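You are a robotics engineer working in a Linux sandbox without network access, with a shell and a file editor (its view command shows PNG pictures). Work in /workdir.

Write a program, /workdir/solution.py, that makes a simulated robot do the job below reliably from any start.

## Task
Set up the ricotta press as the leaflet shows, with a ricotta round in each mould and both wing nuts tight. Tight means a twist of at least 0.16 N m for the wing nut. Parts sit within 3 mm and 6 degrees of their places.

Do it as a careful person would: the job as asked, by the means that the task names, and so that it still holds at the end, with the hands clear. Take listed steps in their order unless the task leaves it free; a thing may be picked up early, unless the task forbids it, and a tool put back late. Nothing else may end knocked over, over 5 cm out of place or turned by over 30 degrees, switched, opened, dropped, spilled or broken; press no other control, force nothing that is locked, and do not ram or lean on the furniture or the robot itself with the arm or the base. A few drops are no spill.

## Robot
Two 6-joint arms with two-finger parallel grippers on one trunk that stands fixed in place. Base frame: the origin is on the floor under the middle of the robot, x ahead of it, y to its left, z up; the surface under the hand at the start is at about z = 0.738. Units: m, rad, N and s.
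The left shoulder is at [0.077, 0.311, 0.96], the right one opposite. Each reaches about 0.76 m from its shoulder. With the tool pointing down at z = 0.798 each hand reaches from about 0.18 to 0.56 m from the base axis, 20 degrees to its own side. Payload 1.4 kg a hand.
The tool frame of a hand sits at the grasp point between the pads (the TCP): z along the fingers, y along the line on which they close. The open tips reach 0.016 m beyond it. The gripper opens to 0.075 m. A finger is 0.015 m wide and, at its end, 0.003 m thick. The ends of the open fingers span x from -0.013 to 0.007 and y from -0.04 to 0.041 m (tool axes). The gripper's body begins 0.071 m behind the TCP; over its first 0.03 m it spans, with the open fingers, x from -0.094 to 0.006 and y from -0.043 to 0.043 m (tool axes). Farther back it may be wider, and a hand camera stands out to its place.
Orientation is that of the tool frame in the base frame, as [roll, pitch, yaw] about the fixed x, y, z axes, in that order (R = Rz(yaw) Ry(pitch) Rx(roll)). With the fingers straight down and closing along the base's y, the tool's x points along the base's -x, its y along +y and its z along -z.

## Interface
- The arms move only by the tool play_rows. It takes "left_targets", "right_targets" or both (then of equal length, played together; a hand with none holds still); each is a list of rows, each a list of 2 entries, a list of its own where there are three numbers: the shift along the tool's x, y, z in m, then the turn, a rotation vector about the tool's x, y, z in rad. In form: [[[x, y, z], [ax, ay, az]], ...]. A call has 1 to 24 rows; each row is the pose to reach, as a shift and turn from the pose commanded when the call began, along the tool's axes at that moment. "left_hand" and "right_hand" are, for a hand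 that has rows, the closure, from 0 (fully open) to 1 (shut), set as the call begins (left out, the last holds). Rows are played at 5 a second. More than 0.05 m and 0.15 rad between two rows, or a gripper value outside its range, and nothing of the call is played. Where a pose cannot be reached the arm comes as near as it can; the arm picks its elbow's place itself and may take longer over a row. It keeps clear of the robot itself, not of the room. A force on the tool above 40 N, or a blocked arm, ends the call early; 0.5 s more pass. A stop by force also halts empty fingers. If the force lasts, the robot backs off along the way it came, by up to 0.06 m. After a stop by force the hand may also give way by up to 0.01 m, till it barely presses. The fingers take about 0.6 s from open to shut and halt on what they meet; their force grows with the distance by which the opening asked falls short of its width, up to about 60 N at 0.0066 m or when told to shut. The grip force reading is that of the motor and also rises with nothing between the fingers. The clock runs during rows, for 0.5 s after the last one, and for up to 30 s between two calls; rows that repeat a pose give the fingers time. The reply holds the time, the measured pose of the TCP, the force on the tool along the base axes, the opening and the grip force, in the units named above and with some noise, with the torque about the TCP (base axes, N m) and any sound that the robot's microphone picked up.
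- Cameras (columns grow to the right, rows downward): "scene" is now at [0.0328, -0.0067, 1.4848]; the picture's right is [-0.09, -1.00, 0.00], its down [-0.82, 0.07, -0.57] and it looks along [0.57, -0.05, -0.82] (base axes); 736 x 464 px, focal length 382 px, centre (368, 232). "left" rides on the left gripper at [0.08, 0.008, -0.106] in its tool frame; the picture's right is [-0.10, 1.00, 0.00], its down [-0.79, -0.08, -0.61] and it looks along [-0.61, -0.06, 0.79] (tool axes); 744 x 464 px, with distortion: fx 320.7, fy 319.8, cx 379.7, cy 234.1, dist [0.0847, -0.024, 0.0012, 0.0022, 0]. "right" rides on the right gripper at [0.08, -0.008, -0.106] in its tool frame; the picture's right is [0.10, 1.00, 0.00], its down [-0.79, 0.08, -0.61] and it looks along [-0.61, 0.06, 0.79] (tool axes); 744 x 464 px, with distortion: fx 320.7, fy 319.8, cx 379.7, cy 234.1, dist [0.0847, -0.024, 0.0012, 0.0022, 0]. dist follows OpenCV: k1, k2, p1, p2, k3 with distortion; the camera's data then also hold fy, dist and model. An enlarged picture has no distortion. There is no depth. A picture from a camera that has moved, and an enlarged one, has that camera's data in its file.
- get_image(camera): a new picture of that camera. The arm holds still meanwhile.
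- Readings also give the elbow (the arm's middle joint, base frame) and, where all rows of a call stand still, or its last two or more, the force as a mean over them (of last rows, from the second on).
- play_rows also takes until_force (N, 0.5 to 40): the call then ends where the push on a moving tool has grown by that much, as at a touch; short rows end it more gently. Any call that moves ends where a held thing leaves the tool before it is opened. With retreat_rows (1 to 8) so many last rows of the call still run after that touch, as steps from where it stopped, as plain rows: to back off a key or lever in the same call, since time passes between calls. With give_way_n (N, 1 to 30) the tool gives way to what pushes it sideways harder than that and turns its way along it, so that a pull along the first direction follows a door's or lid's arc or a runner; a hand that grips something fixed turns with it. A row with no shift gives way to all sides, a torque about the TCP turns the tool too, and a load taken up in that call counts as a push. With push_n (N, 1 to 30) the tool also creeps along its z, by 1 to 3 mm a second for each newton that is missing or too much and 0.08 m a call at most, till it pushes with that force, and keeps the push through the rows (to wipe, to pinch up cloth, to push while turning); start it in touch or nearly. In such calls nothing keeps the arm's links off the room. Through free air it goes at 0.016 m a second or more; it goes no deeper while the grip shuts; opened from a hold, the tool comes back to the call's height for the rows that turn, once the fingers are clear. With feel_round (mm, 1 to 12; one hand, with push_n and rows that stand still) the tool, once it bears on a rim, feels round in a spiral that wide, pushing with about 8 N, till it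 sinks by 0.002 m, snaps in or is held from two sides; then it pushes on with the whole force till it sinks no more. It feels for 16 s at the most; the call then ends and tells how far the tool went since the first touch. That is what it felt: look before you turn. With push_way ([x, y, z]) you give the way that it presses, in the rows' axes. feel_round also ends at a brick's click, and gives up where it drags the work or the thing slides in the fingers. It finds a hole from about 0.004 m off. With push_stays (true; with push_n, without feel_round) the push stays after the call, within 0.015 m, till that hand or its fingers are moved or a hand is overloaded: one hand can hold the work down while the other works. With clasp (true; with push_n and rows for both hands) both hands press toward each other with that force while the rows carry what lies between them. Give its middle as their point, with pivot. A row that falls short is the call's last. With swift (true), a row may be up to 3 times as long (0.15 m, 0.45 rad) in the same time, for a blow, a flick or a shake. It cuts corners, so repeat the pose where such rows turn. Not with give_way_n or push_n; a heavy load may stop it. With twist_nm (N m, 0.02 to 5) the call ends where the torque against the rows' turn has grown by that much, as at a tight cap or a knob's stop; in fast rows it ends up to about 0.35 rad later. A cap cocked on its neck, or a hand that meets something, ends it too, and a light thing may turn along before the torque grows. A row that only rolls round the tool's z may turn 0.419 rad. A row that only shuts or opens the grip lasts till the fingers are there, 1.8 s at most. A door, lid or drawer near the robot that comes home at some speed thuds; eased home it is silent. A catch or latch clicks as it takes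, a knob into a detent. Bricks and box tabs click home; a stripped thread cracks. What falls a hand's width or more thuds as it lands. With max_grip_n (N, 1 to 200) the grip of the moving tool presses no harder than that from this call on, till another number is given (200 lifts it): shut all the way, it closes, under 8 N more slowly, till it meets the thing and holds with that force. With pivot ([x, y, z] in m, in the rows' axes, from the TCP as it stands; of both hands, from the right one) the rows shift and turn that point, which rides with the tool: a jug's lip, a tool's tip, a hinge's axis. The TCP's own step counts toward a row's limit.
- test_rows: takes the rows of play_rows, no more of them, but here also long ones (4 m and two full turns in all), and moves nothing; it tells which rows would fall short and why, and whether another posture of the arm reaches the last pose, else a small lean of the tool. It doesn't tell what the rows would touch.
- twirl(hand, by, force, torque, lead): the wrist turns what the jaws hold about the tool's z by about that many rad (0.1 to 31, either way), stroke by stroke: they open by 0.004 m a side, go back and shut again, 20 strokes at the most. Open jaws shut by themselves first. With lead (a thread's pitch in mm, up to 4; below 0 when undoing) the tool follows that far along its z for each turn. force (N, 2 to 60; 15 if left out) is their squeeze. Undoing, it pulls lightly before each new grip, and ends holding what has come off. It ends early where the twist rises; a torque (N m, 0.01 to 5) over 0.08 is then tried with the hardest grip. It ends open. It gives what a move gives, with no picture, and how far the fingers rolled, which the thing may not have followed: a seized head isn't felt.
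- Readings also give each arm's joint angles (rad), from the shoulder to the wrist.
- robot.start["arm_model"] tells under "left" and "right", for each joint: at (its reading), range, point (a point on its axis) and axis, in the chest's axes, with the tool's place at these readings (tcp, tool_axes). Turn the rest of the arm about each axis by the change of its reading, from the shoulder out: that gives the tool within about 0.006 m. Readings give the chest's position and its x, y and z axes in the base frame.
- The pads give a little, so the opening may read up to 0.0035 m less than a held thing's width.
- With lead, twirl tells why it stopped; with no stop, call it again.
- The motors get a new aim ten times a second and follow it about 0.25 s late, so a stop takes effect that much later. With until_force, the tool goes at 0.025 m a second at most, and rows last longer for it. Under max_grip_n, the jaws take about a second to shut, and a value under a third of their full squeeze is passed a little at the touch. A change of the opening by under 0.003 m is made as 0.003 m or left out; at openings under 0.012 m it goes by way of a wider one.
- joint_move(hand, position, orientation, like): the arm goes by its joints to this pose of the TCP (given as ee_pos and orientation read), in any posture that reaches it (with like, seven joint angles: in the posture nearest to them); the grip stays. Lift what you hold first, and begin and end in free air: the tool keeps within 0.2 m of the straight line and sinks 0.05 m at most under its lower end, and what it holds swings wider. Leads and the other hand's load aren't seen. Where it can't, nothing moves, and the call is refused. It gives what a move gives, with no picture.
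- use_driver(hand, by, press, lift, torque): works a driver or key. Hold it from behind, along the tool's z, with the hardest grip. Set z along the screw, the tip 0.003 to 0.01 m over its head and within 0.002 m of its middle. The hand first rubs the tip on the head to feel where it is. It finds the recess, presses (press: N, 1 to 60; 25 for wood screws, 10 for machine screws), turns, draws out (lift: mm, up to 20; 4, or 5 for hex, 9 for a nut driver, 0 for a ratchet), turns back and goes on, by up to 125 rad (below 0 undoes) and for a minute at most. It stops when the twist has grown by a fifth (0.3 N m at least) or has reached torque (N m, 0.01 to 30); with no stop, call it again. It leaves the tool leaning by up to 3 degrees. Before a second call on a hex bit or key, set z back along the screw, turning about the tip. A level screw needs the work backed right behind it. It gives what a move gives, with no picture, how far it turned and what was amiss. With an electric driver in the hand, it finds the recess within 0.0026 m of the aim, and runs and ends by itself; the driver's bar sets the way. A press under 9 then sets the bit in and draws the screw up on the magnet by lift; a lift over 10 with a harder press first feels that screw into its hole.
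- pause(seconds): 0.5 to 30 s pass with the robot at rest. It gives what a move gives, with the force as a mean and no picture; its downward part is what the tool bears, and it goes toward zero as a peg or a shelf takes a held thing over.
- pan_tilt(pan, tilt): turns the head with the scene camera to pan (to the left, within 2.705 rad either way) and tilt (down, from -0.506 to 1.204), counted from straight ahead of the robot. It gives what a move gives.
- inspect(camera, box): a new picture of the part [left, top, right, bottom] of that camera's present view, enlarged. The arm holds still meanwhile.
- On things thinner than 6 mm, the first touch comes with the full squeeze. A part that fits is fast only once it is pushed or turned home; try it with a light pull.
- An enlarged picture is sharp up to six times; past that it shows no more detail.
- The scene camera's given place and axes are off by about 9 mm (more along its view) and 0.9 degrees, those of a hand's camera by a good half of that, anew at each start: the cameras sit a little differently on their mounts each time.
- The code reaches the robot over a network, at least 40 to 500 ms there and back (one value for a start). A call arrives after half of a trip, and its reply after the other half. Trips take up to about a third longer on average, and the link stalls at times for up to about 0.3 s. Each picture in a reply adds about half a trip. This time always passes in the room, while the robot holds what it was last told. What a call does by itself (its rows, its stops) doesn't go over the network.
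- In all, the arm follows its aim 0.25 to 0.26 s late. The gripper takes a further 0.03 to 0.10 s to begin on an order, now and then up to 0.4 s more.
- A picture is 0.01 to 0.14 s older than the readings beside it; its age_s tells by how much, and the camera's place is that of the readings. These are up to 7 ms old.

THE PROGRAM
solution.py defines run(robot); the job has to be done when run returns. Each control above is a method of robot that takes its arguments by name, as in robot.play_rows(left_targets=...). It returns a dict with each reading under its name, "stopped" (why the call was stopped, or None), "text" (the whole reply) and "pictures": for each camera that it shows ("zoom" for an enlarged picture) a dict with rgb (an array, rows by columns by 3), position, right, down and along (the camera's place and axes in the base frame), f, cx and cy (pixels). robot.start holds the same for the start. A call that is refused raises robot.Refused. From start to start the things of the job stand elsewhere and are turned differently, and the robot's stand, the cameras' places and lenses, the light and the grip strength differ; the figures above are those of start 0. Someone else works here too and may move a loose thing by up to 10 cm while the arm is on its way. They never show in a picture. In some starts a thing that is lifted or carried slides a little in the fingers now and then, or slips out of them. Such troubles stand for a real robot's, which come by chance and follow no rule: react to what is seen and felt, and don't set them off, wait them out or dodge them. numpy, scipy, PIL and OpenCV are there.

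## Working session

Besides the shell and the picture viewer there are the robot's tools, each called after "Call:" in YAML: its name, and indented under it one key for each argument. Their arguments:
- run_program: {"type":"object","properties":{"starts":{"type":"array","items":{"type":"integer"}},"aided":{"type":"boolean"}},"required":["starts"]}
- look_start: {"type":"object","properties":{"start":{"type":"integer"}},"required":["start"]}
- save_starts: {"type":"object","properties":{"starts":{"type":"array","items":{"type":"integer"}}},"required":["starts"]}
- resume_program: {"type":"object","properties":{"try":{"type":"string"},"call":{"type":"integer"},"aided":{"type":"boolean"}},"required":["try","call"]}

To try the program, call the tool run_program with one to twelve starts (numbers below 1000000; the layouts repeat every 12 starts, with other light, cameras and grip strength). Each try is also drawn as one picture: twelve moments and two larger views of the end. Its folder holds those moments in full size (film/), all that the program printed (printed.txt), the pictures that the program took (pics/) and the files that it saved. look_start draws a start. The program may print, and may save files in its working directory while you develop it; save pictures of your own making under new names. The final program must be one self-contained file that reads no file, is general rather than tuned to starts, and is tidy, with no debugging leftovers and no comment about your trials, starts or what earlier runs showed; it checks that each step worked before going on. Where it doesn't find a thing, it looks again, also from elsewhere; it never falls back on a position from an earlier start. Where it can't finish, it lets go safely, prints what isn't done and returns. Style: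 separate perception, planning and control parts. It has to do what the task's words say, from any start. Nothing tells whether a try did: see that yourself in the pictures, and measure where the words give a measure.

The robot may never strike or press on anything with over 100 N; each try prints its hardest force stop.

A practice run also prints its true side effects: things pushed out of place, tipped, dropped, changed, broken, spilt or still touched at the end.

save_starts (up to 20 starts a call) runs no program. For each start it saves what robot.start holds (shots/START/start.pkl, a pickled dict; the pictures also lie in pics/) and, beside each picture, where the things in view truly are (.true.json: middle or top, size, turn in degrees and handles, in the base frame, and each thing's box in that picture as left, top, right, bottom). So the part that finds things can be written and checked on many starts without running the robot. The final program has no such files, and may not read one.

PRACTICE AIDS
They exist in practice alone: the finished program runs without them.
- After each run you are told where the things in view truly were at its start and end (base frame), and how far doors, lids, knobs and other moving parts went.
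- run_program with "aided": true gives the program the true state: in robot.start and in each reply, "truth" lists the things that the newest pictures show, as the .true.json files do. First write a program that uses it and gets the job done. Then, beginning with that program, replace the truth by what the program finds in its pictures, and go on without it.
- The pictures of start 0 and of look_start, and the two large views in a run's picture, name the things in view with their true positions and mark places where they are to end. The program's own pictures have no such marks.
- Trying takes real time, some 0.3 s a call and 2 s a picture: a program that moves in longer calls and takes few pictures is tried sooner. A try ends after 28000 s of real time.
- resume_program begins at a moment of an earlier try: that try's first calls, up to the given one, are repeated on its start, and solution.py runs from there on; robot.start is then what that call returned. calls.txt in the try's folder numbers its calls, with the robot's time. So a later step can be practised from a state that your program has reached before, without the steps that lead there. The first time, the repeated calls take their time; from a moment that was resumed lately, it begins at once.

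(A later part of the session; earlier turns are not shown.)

```bash
cd /workdir; wc -l dev/*.py
```

```text
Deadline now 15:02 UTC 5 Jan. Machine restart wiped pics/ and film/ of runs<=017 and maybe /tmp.
017 (108-119, aided logs only): ok 108,109,110,113,114,118; fails: bar seat (111,116,117), dropped round not found (112), spacer (115), no free way (117,119). twists overshoot to 0.55-0.69
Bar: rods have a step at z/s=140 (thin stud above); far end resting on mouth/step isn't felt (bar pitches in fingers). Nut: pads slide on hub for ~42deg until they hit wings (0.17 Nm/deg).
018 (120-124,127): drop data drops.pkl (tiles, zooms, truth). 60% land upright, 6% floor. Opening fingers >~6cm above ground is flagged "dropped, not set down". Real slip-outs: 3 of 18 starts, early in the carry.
    89 dev/cad.py
    13 dev/core.py
    95 dev/dbg.py
     9 dev/ed.py
    44 dev/falltest.py
    22 dev/kin0.py
    52 dev/kin1.py
    36 dev/lib0.py
   258 dev/p1_geometry.py
    77 dev/p2_arm.py
   242 dev/p3_fit.py
    85 dev/p4_shapes.py
   304 dev/p5_bench.py
   263 dev/p6_hand.py
   375 dev/p7_plan.py
   285 dev/p8_skills.py
   122 dev/p9_job.py
    14 dev/plot.py
    48 dev/replay.py
    14 dev/sheet.py
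    14 dev/truthbench.py
  2461 total
```

```bash
cd /workdir/dev; cat p0_*.py p1_*.py p2_*.py
```

```text
import cv2
import numpy as np
from scipy.sparse.csgraph import dijkstra
from scipy.spatial import ConvexHull
from scipy.spatial.transform import Rotation

# ----------------------------------------------------------------------------
# Geometry.  Poses are 4 x 4 matrices; lengths are in metres, angles in radians.
# ----------------------------------------------------------------------------
MM = 0.001
DEG = np.pi / 180
UP = np.array([0.0, 0.0, 1.0])


def rigid(rotation=None, shift=(0, 0, 0)):
    pose = np.eye(4)
    if rotation is not None:
        pose[:3, :3] = rotation
    pose[:3, 3] = shift
    return pose


def shifted(x=0.0, y=0.0, z=0.0):
    return rigid(None, (x, y, z))


def turned(axis, angle):
    """A turn about the x (0), y (1) or z (2) axis."""
    i, j = (axis + 1) % 3, (axis + 2) % 3
    pose = np.eye(4)
    pose[i, i] = pose[j, j] = np.cos(angle)
    pose[j, i] = np.sin(angle)
    pose[i, j] = -pose[j, i]
    return pose


def upright(place, yaw=0.0):
    return shifted(*place) @ turned(2, yaw)


def inverse(pose):
    return rigid(pose[:3, :3].T, -pose[:3, :3].T @ pose[:3, 3])


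def apply(pose, points):
    return np.asarray(points, float) @ pose[:3, :3].T + pose[:3, 3]


def from_twist(twist):
    """The pose for six numbers: a shift, then a rotation vector."""
    return rigid(Rotation.from_rotvec(twist[3:]).as_matrix(), twist[:3])


def to_twist(pose):
    return np.concatenate([pose[:3, 3], Rotation.from_matrix(pose[:3, :3]).as_rotvec()])


def yaw_of(pose):
    return np.arctan2(pose[1, 0], pose[0, 0])


def lean_of(pose):
    return np.arccos(np.clip(pose[2, 2], -1, 1))


def wrapped(angle, period=2 * np.pi):
    return (angle + period / 2) % period - period / 2


def norm(vector):
    return float(np.linalg.norm(vector))


def between(start, goal, share):
    """The pose that lies this share of the way from start to goal."""
    return displaced(start, share * difference(goal, start))


def apart(start, goal):
    """The distance and the angle between two poses."""
    twist = to_twist(inverse(start) @ goal)
    return norm(twist[:3]), norm(twist[3:])


def difference(goal, start):
    """The shift and the turn, along the bench's axes, that lead from start to goal."""
    turn = Rotation.from_matrix(goal[:3, :3] @ start[:3, :3].T).as_rotvec()
    return np.concatenate([goal[:3, 3] - start[:3, 3], turn])


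def displaced(pose, by):
    return rigid(Rotation.from_rotvec(by[3:]).as_matrix() @ pose[:3, :3], pose[:3, 3] + by[:3])


def shaken(pose, size=1.0):
    """A dying shake about a pose."""
    way = size * np.array([MM, MM, MM, 0.002, 0.002, 0.002])
    return [displaced(pose, swing * way) for swing in (6, -5, 4, -3, 2, -1.2, 0)]


def spiralled(pose, radius):
    """A dying spiral about a pose, with a tremble up and down."""
    steps = np.arange(22)
    radii = radius * np.minimum(np.minimum((steps + 2) / 5, (22 - steps) / 17), 1)
    return [rigid(None, r * level(0.86 * k) + (-1) ** k * 0.004 * UP) @ pose for k, r in zip(steps, radii)] + [pose]


def wagged(pose, centre, drop):
    """One slow wag to both sides about the vertical through centre, while sinking by drop."""
    return [shifted(z=-drop * share) @ swung(pose, centre, 1.6 * DEG * np.sin(2 * np.pi * share))
            for share in np.arange(1, 13) / 12]


def poses_along(waypoints, step, turn_step, eased=False):
    poses = []
    for start, goal in zip(waypoints, waypoints[1:]):
        distance, angle = apart(start, goal)
        count = int(max(distance / step, angle / turn_step) * (1.5 if eased else 1)) + 1
        shares = np.arange(1, count + 1) / count
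        poses += [between(start, goal, share) for share in (shares ** 2 * (3 - 2 * shares) if eased else shares)]
    return poses


def swung(pose, centre, angle):
    """The pose turned about the vertical through centre."""
    return rigid(None, centre) @ turned(2, angle) @ rigid(None, -np.asarray(centre)) @ pose


def raised(pose, height):
    return shifted(z=height) @ pose


def grid(xs, ys, zs):
    return np.stack(np.meshgrid(xs, ys, zs), axis=-1).reshape(-1, 3)


def level(angle):
    return np.array([np.cos(angle), np.sin(angle), 0.0])


class Tube:
    """A solid cylinder along z, with an optional bore."""

    def __init__(self, radius, low, high, bore=0.0, x=0.0):
        self.radius, self.low, self.high, self.bore, self.x = radius, low, high, bore, x

    def depth_along(self, points, rays):
        """The share of each ray (point + t * ray, t in 0..1) that runs inside."""
        px, py, dx, dy = points[:, 0] - self.x, points[:, 1], rays[:, 0], rays[:, 1]
        dz = np.where(np.abs(rays[:, 2]) < 1e-9, 1e-9, rays[:, 2])
        ta, tb = (self.low - points[:, 2]) / dz, (self.high - points[:, 2]) / dz
        first, last = np.maximum(np.minimum(ta, tb), 0), np.minimum(np.maximum(ta, tb), 1)
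        a, b = dx * dx + dy * dy + 1e-14, px * dx + py * dy

        def within(radius):
            root = np.sqrt(np.maximum(b * b - a * (px * px + py * py - radius ** 2), 0))
            return np.maximum(np.minimum((root - b) / a, last) - np.maximum((-root - b) / a, first), 0)

        return within(self.radius) - (within(self.bore) if self.bore else 0)

    def distance(self, points):
        out = np.hypot(points[:, 0] - self.x, points[:, 1]) - self.radius
        over = np.maximum(self.low - points[:, 2], points[:, 2] - self.high)
        return np.minimum(np.maximum(out, over), 0) + np.hypot(np.maximum(out, 0), np.maximum(over, 0))


class Convex:
    """A solid bounded by planes: normal . p <= offset."""

    def __init__(self, normals, offsets):
        lengths = np.linalg.norm(normals, axis=1)
        self.normals = np.asarray(normals, float) / lengths[:, None]
        self.offsets = np.asarray(offsets, float) / lengths

    def depth_along(self, points, rays):
        slack, rate = self.offsets - points @ self.normals.T, rays @ self.normals.T
        t = slack / np.where(np.abs(rate) < 1e-12, 1e-12, rate)
        first = np.where(rate <= -1e-12, t, 0).max(axis=1, initial=0)
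        last = np.where(rate > -1e-12, t, 1).min(axis=1, initial=1)
        return np.maximum(last - first, 0)

    def distance(self, points):
        beyond = points @ self.normals.T - self.offsets
        return np.minimum(beyond.max(axis=1), 0) + np.linalg.norm(np.maximum(beyond, 0), axis=1)


def block(low, high):
    return Convex(np.vstack([np.eye(3), -np.eye(3)]), np.concatenate([high, -np.asarray(low, float)]))


class Shape:
    """The edges by which a thing is seen, and the solids by which it hides or blocks.

    circles: (x, z, radius), level; walls: (x, radius, low, high), upright
    cylinders whose silhouettes show; lines: polylines of corner points.
    """

    def __init__(self, circles=(), walls=(), lines=(), solids=()):
        self.circles, self.walls, self.solids = circles, walls, solids
        self.segments = [(np.array(a, float), np.array(b, float))
                         for line in lines for a, b in zip(line, line[1:])]
        self.points = self.outline(UP, 6 * MM)[0]

    def outline(self, eye, step):
        """Points and unit tangents along the edges, as seen from eye."""
        points, tangents, segments = [], [], list(self.segments)
        for x, z, radius in self.circles:
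            angles = np.linspace(0, 2 * np.pi, max(12, int(2 * np.pi * radius / step)), endpoint=False)
            cos, sin, zero = np.cos(angles), np.sin(angles), 0 * angles
            points.append(np.column_stack([x + radius * cos, radius * sin, zero + z]))
            tangents.append(np.column_stack([-sin, cos, zero]))
        for x, radius, low, high in self.walls:
            away = np.hypot(eye[0] - x, eye[1])
            if away > 1.5 * radius:
                for sign in (-1, 1):
                    angle = np.arctan2(eye[1], eye[0] - x) + sign * np.arccos(radius / away)
                    foot = np.array([x + radius * np.cos(angle), radius * np.sin(angle), 0])
                    segments.append((foot + low * UP, foot + high * UP))
        for a, b in segments:
            count = max(1, int(norm(b - a) / step))
            points.append(a + np.outer((np.arange(count) + 0.5) / count, b - a))
            tangents.append(np.tile((b - a) / norm(b - a), (count, 1)))
        if not points:
            return np.zeros((0, 3)), np.zeros((0, 3))
        return np.vstack(points), np.vstack(tangents)


class Body:
    """A shape at a pose."""

    def __init__(self, shape, pose, kind=None):
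        self.shape, self.pose, self.kind = shape, pose, kind

    @property
    def place(self):
        return self.pose[:3, 3]

    @property
    def points(self):
        return apply(self.pose, self.shape.points)

    def at(self, pose):
        return Body(self.shape, pose, self.kind)

    def hides(self, points, eye):
        back = inverse(self.pose)
        local = apply(back, points)
        rays = apply(back, eye) - local
        lengths = np.linalg.norm(rays, axis=1)
        hidden = np.zeros(len(points), bool)
        for solid in self.shape.solids:
            hidden |= solid.depth_along(local, rays) * lengths > 0.5 * MM
        return hidden

    def distance(self, points):
        local = apply(inverse(self.pose), points)
        return np.min([solid.distance(local) for solid in self.shape.solids], axis=0)

# ----------------------------------------------------------------------------
# The robot: kinematics and the room that a hand takes up
# ----------------------------------------------------------------------------
SIDES = {"left": 1, "right": -1}
UPPER_ARM, FOREARM, FOREARM_BEND = 0.264, np.hypot(0.245, 0.06), np.arctan2(0.06, 0.245)
SHOULDER_OUT, WRIST_DROP, WRIST_IN_TOOL = 0.02, 0.074, np.array([-0.044, 0.0, -0.1663])
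JOINT_LOW = np.array([-2.583, -1.536, 0.035, -1.536, 0.035, -2.059])
JOINT_HIGH = np.array([3.019, 2.059, 3.054, 1.536, 3.107, 2.059])
FINGERS_DOWN = turned(1, np.pi)
FULL_OPENING = 0.075
TIP_REACH = 0.016
PAD = np.array([0.0, 0.0, 0.010])


def shoulder_of(side):
    return np.array([0.06, 0.3 * SIDES[side], 0.96])


def bearing(side, place):
    """The direction of a place as seen from an arm's shoulder."""
    away = np.asarray(place)[:2] - shoulder_of(side)[:2]
    return np.arctan2(away[1], away[0])


def tool_pose(place, heading, tilt):
    """Fingers down, then tilted to point along heading; the camera trails behind."""
    return upright(place, heading) @ turned(1, -tilt) @ FINGERS_DOWN


def heading_of(tool):
    return np.arctan2(-tool[0, 1], tool[1, 1])


def tilt_of(tool):
    return np.arctan2(-tool[2, 0], -tool[2, 2])


def reach_margin(side, tool):
    """How far a tool pose is from the arm's limits, in radians; below 0 it is out of reach."""
    wrist = apply(tool, WRIST_IN_TOOL) - shoulder_of(side)
    swing = np.arctan2(wrist[1], wrist[0])
    hand = turned(2, -swing) @ tool @ FINGERS_DOWN
    pitch, roll = np.arctan2(hand[0, 2], hand[2, 2]), np.arctan2(hand[1, 0], hand[1, 1])
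    sway = -np.arcsin(np.clip(hand[1, 2], -1, 1))
    out = np.hypot(wrist[0], wrist[1]) - SHOULDER_OUT + WRIST_DROP * np.sin(pitch)
    up = wrist[2] + WRIST_DROP * np.cos(pitch)
    span = np.hypot(out, up)
    slack = (UPPER_ARM + FOREARM - span - 0.004) * 10
    if slack < 0 or span < 0.2:
        return min(slack, -0.01)
    lift = np.pi / 2 - np.arctan2(up, out) - np.arccos(
        (UPPER_ARM ** 2 + span ** 2 - FOREARM ** 2) / (2 * UPPER_ARM * span))
    forearm = FOREARM_BEND - np.arctan2(up - UPPER_ARM * np.cos(lift), out - UPPER_ARM * np.sin(lift))
    sign = SIDES[side]
    joints = np.array([-sign * swing, lift, np.pi / 2 + forearm - lift, np.pi / 2 + pitch - forearm,
                       np.pi / 2 + sign * sway, sign * roll])
    return float(min(slack, (joints - JOINT_LOW).min(), (JOINT_HIGH - joints).min()))


def finger_section(z):
    """A finger at height z of the tool frame: its back edge (x) and its thickness."""
    return (np.interp(z, [-0.058, -0.045, -0.02, 0.002, 0.016], [-0.094, -0.062, -0.037, -0.017, -0.005]),
            np.interp(z, [-0.052, -0.0114, 0.016], [0.024, 0.0077, 0.003]))


def hand_points(opening):
    """Points on the outside of a gripper with its camera, in the tool frame."""
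    points = [grid(np.linspace(-0.094, 0.006, 9), np.linspace(-0.043, 0.043, 8), [-0.071, -0.1]),
              grid(np.linspace(-0.08, -0.008, 4), np.linspace(-0.036, 0.036, 4), [-0.13, -0.16, -0.2]),
              grid(np.linspace(0.0, 0.07, 7), [-0.012, 0.012], [-0.116]),
              grid([0.068, 0.086, 0.104], [-0.024, -0.008, 0.008, 0.024], [-0.098, -0.13])]
    for z in np.linspace(-0.07, TIP_REACH, 10):
        back, thick = finger_section(z)
        across = opening / 2 + np.array([0, thick])
        points.append(grid(np.linspace(back, 0.006, int((0.006 - back) / 0.011) + 2), [*across, *-across], [z]))
    return np.vstack(points)
cat: 'p0_*.py': No such file or directory
```

```bash
cd /workdir/dev; cat p3_*.py p4_*.py
```

```text
# ----------------------------------------------------------------------------
# Perception: fitting shapes to the edges in pictures
# ----------------------------------------------------------------------------
class View:
    """An undistorted picture with its camera.  The pose's axes are right, down, along."""

    def __init__(self, picture):
        self.rgb = np.asarray(picture["rgb"])[:, :, :3]
        self.focal = float(picture["f"])
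        self.centre = np.array([picture["cx"], picture["cy"]], float)
        self.size = np.array(self.rgb.shape[1::-1])
        axes = np.column_stack([picture["right"], picture["down"], picture["along"]])
        self.pose = rigid(Rotation.from_matrix(axes).as_matrix(), picture["position"])
        self.screens = []
        self._slopes = None

    @property
    def eye(self):
        return self.pose[:3, 3]

    @property
    def slopes(self):
        """Colour gradients along columns and rows, with the exposure evened out."""
        if self._slopes is None:
            image = self.rgb.astype(np.float32)
            image = cv2.GaussianBlur(22 * np.sqrt(image * (100 / (image.mean() + 1)) + 12), (0, 0), 0.9)
            self._slopes = [cv2.Sobel(image, -1, *order, ksize=3) / 8 for order in ((1, 0), (0, 1))]
        return self._slopes

    def project(self, points):
        local = apply(inverse(self.pose), points)
        return self.centre + self.focal * local[..., :2] / np.maximum(local[..., 2:], 1e-3)

    def shows(self, pixels, border=2):
        return np.all((pixels > border) & (pixels < self.size - 1 - border), axis=-1)

    def on_level(self, pixels, height):
        """Where the rays through these pixels meet a level plane."""
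        flat = (np.atleast_2d(pixels) - self.centre) / self.focal
        rays = np.column_stack([flat, np.ones(len(flat))]) @ self.pose[:3, :3].T
        return self.eye + rays * ((height - self.eye[2]) / rays[:, 2:])

    def from_above(self, middle, half, cell=MM):
        """A square around middle as seen from straight above, true to scale on that level."""
        count = int(2 * half / cell)
        centre = (count - 1) / 2
        corners = np.array([[0, 0], [count, 0], [count, count], [0, count]], np.float32)
        points = np.asarray(middle) + np.column_stack([(centre - corners[:, ::-1]) * cell, np.zeros(4)])
        warp = cv2.getPerspectiveTransform(self.project(points).astype(np.float32), corners)
        return View({"rgb": cv2.warpPerspective(self.rgb, warp, (count, count), borderMode=cv2.BORDER_REPLICATE),
                     "f": 1 / cell, "cx": centre, "cy": centre, "position": middle + UP,
                     "right": [0, -1, 0], "down": [-1, 0, 0], "along": [0, 0, -1]})

    def outline(self, bodies, others=(), spacing=7, border=2):
        """The visible edge points of the bodies, their pixels and their normals in the picture."""
        points, tangents = [], []
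        for body in bodies:
            eye = apply(inverse(body.pose), self.eye)
            p, t = body.shape.outline(eye, spacing * norm(eye) / self.focal)
            points.append(apply(body.pose, p))
            tangents.append(t @ body.pose[:3, :3].T)
        points, tangents = np.vstack(points), np.vstack(tangents)
        keep = self.shows(self.project(points), border)
        for body in [*bodies, *others, *self.screens]:
            keep[keep] = ~body.hides(points[keep], self.eye)
        points, tangents = points[keep], tangents[keep]
        pixels = self.project(points)
        along = self.project(points + 1e-4 * tangents) - pixels
        along /= np.linalg.norm(along, axis=1, keepdims=True) + 1e-12
        return points, pixels, np.column_stack([-along[:, 1], along[:, 0]])

    def edges_across(self, pixels, normals, reach):
        """Offsets and strengths (0..1) of the edges met along each normal."""
        steps = np.arange(-reach - 1, reach + 2, dtype=np.float32)
        nx, ny = normals[:, :1].astype(np.float32), normals[:, 1:].astype(np.float32)
        x, y = pixels[:, :1].astype(np.float32) + steps * nx, pixels[:, 1:].astype(np.float32) + steps * ny
        gx, gy = (sum(cv2.remap(slope, x - k * ny, y + k * nx, cv2.INTER_LINEAR) for k in (-2, 0, 2)) / 3
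                  for slope in self.slopes)
        across = np.linalg.norm(gx * nx[..., None] + gy * ny[..., None], axis=2)
        along = np.linalg.norm(gy * nx[..., None] - gx * ny[..., None], axis=2)
        before, here, after = across[:, :-2], across[:, 1:-1], across[:, 2:]
        peak = (here > before) & (here >= after)
        offsets = steps[1:-1] + peak * 0.5 * (before - after) / np.minimum(before - 2 * here + after, -1e-6)
        contrast = np.maximum(here - 1.5 * along[:, 1:-1] - 0.7, 0)
        return offsets, peak * contrast / (contrast + 3.5)

    def support_for(self, body, others, least_seen=0.0):
        """How much better than by chance the body's outline lies on edges: on all its sides, and in sum."""
        _, pixels, normals = self.outline([body], others, 3)
        if len(pixels) < max(30, least_seen * len(self.outline([body], spacing=3, border=-1000)[0])):
            return 0.0, -np.inf
        once = np.unique(np.round(pixels / 3), axis=0, return_index=True)[1]
        pixels, normals = pixels[once], normals[once]
        shifts = np.array([[0, 0], [7, 7], [7, -7], [-7, 7], [-7, -7]])
        offsets, strengths = self.edges_across((pixels + shifts[:, None]).reshape(-1, 2), np.tile(normals, (5, 1)), 3)
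        support = (strengths * np.exp(-0.25 * offsets ** 2)).max(axis=1).reshape(5, -1)
        support = support[0] - 0.5 * support[1:].mean(axis=0)
        order = np.argsort(np.arctan2(*(pixels - pixels.mean(axis=0)).T))
        sides = np.sort([side.mean() for side in np.array_split(support[order], 8)])
        return float(np.average(sides, weights=np.arange(8, 0, -1))), float(np.sum(support - 0.25))

    def colour_of(self, body):
        """The logarithm of the colour within the body's outline."""
        mask = np.zeros(self.rgb.shape[:2], np.uint8)
        cv2.fillConvexPoly(mask, cv2.convexHull(self.outline([body], border=-1000)[1].astype(np.int32)), 1)
        return np.log(np.percentile(self.rgb[mask > 0], 75, axis=0) + 10) if mask.any() else np.zeros(3)

    def edge_maps(self, shrink, ignored=(), bins=12):
        """Coarse maps of the edge strength, one for each direction of the normal."""
        gx, gy = self.slopes
        xx, yy, xy = (cv2.GaussianBlur(m.sum(axis=2), (0, 0), 1.0) for m in (gx * gx, gy * gy, gx * gy))
        contrast = np.maximum(np.sqrt(np.hypot(xx - yy, 2 * xy)) - 1.0, 0)
        strength, direction = contrast / (contrast + 4), 0.5 * np.arctan2(2 * xy, xx - yy)
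        for pixel in self.outline(ignored, spacing=2)[1] if ignored else ():
            cv2.circle(strength, tuple(np.round(pixel).astype(int)), 3, 0, -1)
        maps = []
        for k in range(bins):
            match = strength * np.exp(-0.5 * (wrapped(direction - k * np.pi / bins, np.pi) / 0.2) ** 2)
            match = cv2.resize(match.astype(np.float32), None, fx=1 / shrink, fy=1 / shrink,
                               interpolation=cv2.INTER_AREA)
            maps.append(cv2.GaussianBlur(match, (0, 0), 0.7))
        return maps


class Fit:
    """A rigid motion that lays bodies onto their edges; score is their mean support, 0..1."""

    def __init__(self, motion, score=0.0, count=0, cost=0.0):
        self.motion, self.score, self.count, self.cost = motion, score, count, cost

    @property
    def merit(self):
        return self.score - 0.002 * self.cost


def pixel_rates(view, points, frame):
    """How each point's pixel moves with the six numbers of a twist in frame: (n, 2, 6)."""
    local = apply(inverse(view.pose), points)
    axes = (view.pose[:3, :3].T @ frame[:3, :3]).T
    arms = (points - frame[:3, 3]) @ view.pose[:3, :3]
    moves = np.stack([np.broadcast_to(a, arms.shape) for a in axes] + [np.cross(a, arms) for a in axes], axis=2)
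    depth = local[:, 2, None, None]
    return view.focal * (moves[:, :2] - moves[:, 2:] * local[:, :2, None] / depth) / depth


def refine(views, bodies, frame, spread, others=(), twist=np.zeros(6), blurs=(6, 3, 1.5, 1)):
    """Move the bodies as one until their outline lies on the pictures' edges.

    The motion is a twist in frame; spread is what is expected of its six numbers.
    """
    twist, spread = np.array(twist, float), np.asarray(spread, float)
    for blur in blurs:
        motion = frame @ from_twist(twist) @ inverse(frame)
        moved = [body.at(motion @ body.pose) for body in bodies]
        rates, offsets, strengths = [], [], []
        for view in views:
            points, pixels, normals = view.outline(moved, others)
            if len(points):
                rates.append(np.einsum("ni,nij->nj", normals, pixel_rates(view, points, motion @ frame)))
                found = view.edges_across(pixels, normals, int(2.5 * blur) + 2)
                offsets.append(found[0])
                strengths.append(found[1])
        if sum(map(len, rates)) < 10:
            return Fit(motion)
        rates, offsets, strengths = np.vstack(rates) * spread, np.vstack(offsets), np.vstack(strengths)
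        trust = min(1.0, 60 / len(rates)) / (0.25 + 0.1 * blur ** 2)
        step = np.zeros(6)
        for _ in range(6):
            support = strengths * np.exp(-0.5 * ((offsets - (rates @ step)[:, None]) / blur) ** 2)
            shares = support ** 2 / ((support ** 2).sum(axis=1, keepdims=True) + 0.03)
            step = np.linalg.solve(trust * rates.T @ (rates * shares.sum(axis=1)[:, None]) + np.eye(6),
                                   trust * rates.T @ (shares * offsets).sum(axis=1) - twist / spread)
        twist = to_twist(from_twist(twist) @ from_twist(step * spread))
    return Fit(frame @ from_twist(twist) @ inverse(frame), float(support.max(axis=1).mean()), len(rates),
               float(np.sum((twist / spread) ** 2)))


def correlate(maps, pixels, normals, shrink, reach):
    """The mean edge support of an outline for every shift of up to reach cells."""
    bins = np.round(np.arctan2(normals[:, 1], normals[:, 0]) * len(maps) / np.pi).astype(int) % len(maps)
    cells = np.round((pixels + 0.5) / shrink - 0.5).astype(int)
    padded = {k: cv2.copyMakeBorder(maps[k], *[reach + 1] * 4, cv2.BORDER_CONSTANT) for k in set(bins)}
    total = np.zeros((2 * reach + 1,) * 2, np.float32)
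    for (x, y), k in zip(cells + 1, bins):
        total += padded[k][y:y + 2 * reach + 1, x:x + 2 * reach + 1]
    return total / max(len(bins), 1)


def peaks_of(scores, count):
    rows, columns = np.nonzero(scores >= cv2.dilate(scores, np.ones((5, 5), np.uint8)))
    order = np.argsort(-scores[rows, columns])[:count]
    return [(float(scores[r, c]), np.array([c, r], float)) for r, c in zip(rows[order], columns[order])]


def search(views, bodies, frame, spread, others=(), turns=(0.0,), tries=5):
    """Like refine, for a rough guess: first slide the outline over the first picture."""
    view, spread, shrink = views[0], np.asarray(spread, float), 3
    maps, seeds = view.edge_maps(shrink), []
    for turn in turns:
        start = np.array([0, 0, 0, 0, 0, turn])
        motion = frame @ from_twist(start) @ inverse(frame)
        points, pixels, normals = view.outline([body.at(motion @ body.pose) for body in bodies], others)
        if len(points) < 10:
            continue
        rate = pixel_rates(view, points, frame).mean(axis=0) * spread
        scatter = rate @ rate.T + np.eye(2)
        reach = int(min(3.5 * np.sqrt(scatter.diagonal().max()), 300) / shrink) + 1
        for score, cell in peaks_of(correlate(maps, pixels, normals, shrink, reach), tries):
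            unlikely = rate.T @ np.linalg.solve(scatter, (cell - reach) * shrink)
            seeds.append((score * np.exp(-0.02 * unlikely @ unlikely), start + unlikely * spread))
    seeds.sort(key=lambda seed: -seed[0])
    fits = [refine(views, bodies, frame, spread, others, twist) for _, twist in seeds[:tries]]
    fits += [refine(views, bodies, frame, spread, others, blurs=wider + (6, 3, 1.5, 1)) for wider in ((), (15, 10))]
    most = max(fit.count for fit in fits)

    def merit(fit):
        return fit.merit * min(1.0, 1.3 * fit.count / max(most, 1))

    best = max(fits, key=merit)
    twist = to_twist(inverse(frame) @ best.motion @ frame)
    return max(best, refine(views, bodies, frame, spread, others, twist, (10, 6, 3, 1.5, 1)), key=merit)


def sweep(view, shapes, height, middle, half, yaws, count, shrink=2):
    """Likely places of an upright shape in a square, judged by its level edges at one height."""
    top = view.from_above(middle + height * UP, half)
    maps, reach, found = top.edge_maps(shrink), int(half / MM / shrink), []
    for shape in shapes:
        points, tangents = shape.outline(UP, 4 * MM)
        flat = (np.abs(points[:, 2] - height) < 2 * MM) & (np.abs(tangents[:, 2]) < 0.5)
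        for yaw in yaws:
            pose = upright(middle, yaw)
            normals = (tangents[flat] @ pose[:3, :3].T)[:, :2] * [-1, 1]
            scores = correlate(maps, top.project(apply(pose, points[flat])), normals, shrink, reach)
            for score, cell in peaks_of(scores, count):
                place = middle + np.append((reach - cell[::-1]) * shrink * MM, 0)
                found.append((score, Body(shape, upright(place, yaw))))
    best = []
    for _, body in sorted(found, key=lambda entry: -entry[0]):
        if len(best) < count and all(norm(body.place - other.place) > 8 * MM for other in best):
            best.append(body)
    return best

# ----------------------------------------------------------------------------
# Perception: the shapes of the parts.  Sizes are in millimetres at scale 1.
# ----------------------------------------------------------------------------
RING_X, RING_TOP, ROD_X, ROD_TOP = 40.0, 35.5, 100.0, 174.6
HEIGHT = {"mould": 60.0, "round": 44.0, "follower": 50.0, "bar": 16.0, "spacer": 20.0, "nut": 12.0}
WIDTH = {"mould": 58.0, "round": 48.6, "follower": 22.0, "bar": 32.0, "spacer": 20.0, "nut": 18.0}
TRAY_FLOOR, TRAY_RIM = 4 * MM, 12 * MM


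def rectangle(x, y, z):
    return [(x, y, z), (-x, y, z), (-x, -y, z), (x, -y, z), (x, y, z)]


def scaled_shape(scale, circles=(), walls=(), lines=(), tubes=(), blocks=()):
    k = scale * MM
    return Shape(k * np.array(circles), k * np.array(walls), [k * np.array(line) for line in lines],
                 [Tube(*(k * np.array(tube))) for tube in tubes] + [block(*(k * np.array(b))) for b in blocks])


def part_shapes(scale):
    ends = (-1, 1)
    rings = [(29, 29.4), (29, 33.6), (33.8, 30), (33.8, 33.1), (35.5, 30.8), (35.5, 32.2)]
    wing = [(8.5, 12.3), (18, 21.5), (22.5, 16.6), (9, 5)]
    return {
        "press": scaled_shape(
            scale, [(e * RING_X, z, r) for e in ends for z, r in rings],
            lines=[[(e * x, y, 34.85) for x, y in ((12, b), (a, b), (a, -b), (12, -b))]
                   for e in ends for a, b in ((83.4, 51.9), (81.5, 49.3))],
            tubes=[(32.5, 0, 34.9, 30.6, e * RING_X) for e in ends], blocks=[((-120, -68, 0), (120, 68, 26))]),
        "rod": scaled_shape(
            scale, [(0, 0, 3.12)], [(0, 3.9, -24, -1.5)], tubes=[(3.8, -ROD_TOP, -1.2)]),
        "mould": scaled_shape(
            scale, [(0, 1.1, 29), (0, 59.15, 29), (0, 60, 28.1), (0, 60, 26.65), (0, 59.1, 25.8)],
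            [(0, 29, 3, 57)], tubes=[(28.85, 0, 59, 25.95)]),
        "round": scaled_shape(
            scale, [(0, 2.85, 24.3), (0, 41.05, 24.3), (0, 44, 21.8)], [(0, 24.3, 4, 40)],
            tubes=[(24, 0, 40.9), (21.4, 0, 43.7)]),
        "follower": scaled_shape(
            scale, [(0, 1.0, 25.2), (0, 7.7, 25.2), (0, 9, 24.1), (0, 49, 11), (0, 50, 10.05)],
            [(0, 11, 12, 48), (0, 25.2, 1, 8)], tubes=[(25.05, 0, 7.6), (10.9, 0, 48.9)]),
        "bar": scaled_shape(
            scale, [(e * ROD_X, 16, 4.75) for e in ends],
            lines=[rectangle(116, 15.9, 0.2), rectangle(116, 15.9, 16)]
            + [[(x, y, 0), (x, y, 16)] for x in (-116, 116) for y in (-15.9, 15.9)],
            blocks=[((-115.9, -15.8, 0.3), (115.9, 15.8, 15.9))]),
        "spacer": scaled_shape(
            scale, [(0, 0.7, 10), (0, 18.95, 10), (0, 20, 9), (0, 20, 5.5), (0, 18.95, 4.5)], [(0, 10, 1, 19)],
            tubes=[(9.9, 0, 18.85, 4.6), (8.8, 0, 19.8, 5.7)]),
        "nut": scaled_shape(
            scale, [(0, 0.65, 9), (0, 11.15, 9), (0, 12, 8.2), (0, 12, 5.15), (0, 11.15, 4.35)], [(0, 9, 1.5, 10.5)],
            lines=[[(e * x, y, z) for x, z in wing] for e in ends for y in (-1.7, 1.7)]
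            + [[(e * x, -1.6, z), (e * x, 1.6, z)] for e in ends for x, z in wing[1:3]],
            tubes=[(8.9, 0.8, 11.05, 4.45), (8, 0, 11.8, 5.3)],
            blocks=[((e * 15 - 4.5, -1.55, 13), (e * 15 + 4.5, 1.55, 15.5)) for e in ends]),
    }


def tray_shape(x, y):
    """A tray of this half length and half width: its floor, then its rim."""
    rims = [block([-x, at, 0], [x, at + 0.008, TRAY_RIM]) for at in (-y, y - 0.008)]
    rims += [block([at, -y, 0], [at + 0.008, y, TRAY_RIM]) for at in (-x, x - 0.008)]
    return Shape(solids=[block([-x, -y, 0], [x, y, TRAY_FLOOR]), *rims])


def finger_shape(opening):
    """Both fingers as the hand's camera sees them, in the tool frame."""
    edges = [[(6.3, 3.36, 13), (6.39, 7.65, -11.4), (6.56, 15.27, -30)], [(7, 0.2, 14.72), (7, 1.8, 14.72)],
             [(4, 0, 15.7), (-4.66, 0, 15.7), (-17.25, 0, 1.92), (-36.98, 1.38, -20)]]
    return Shape(lines=[[(x * MM, sign * (opening / 2 + y * MM), z * MM) for x, y, z in edge]
                        for sign in (-1, 1) for edge in edges])


def finger_screen(opening):
    """Solids a little larger than the fingers and the gripper's body: what they hide."""
    solids = [block([-0.094, -0.06, -0.1], [0.008, 0.06, -0.068])]
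    for sign in (-1, 1):
        for heights in ((0.0168, 0.002, -0.0114), (-0.0114, -0.045, -0.068)):
            corners = []
            for z in heights:
                back, thick = finger_section(z)
                corners.append(grid([back - MM, 0.0078], sign * (opening / 2 + np.array([-0.5 * MM, thick + MM])), [z]))
            planes = ConvexHull(np.vstack(corners)).equations
            solids.append(Convex(planes[:, :3], -planes[:, 3]))
    return Shape(solids=solids)
```

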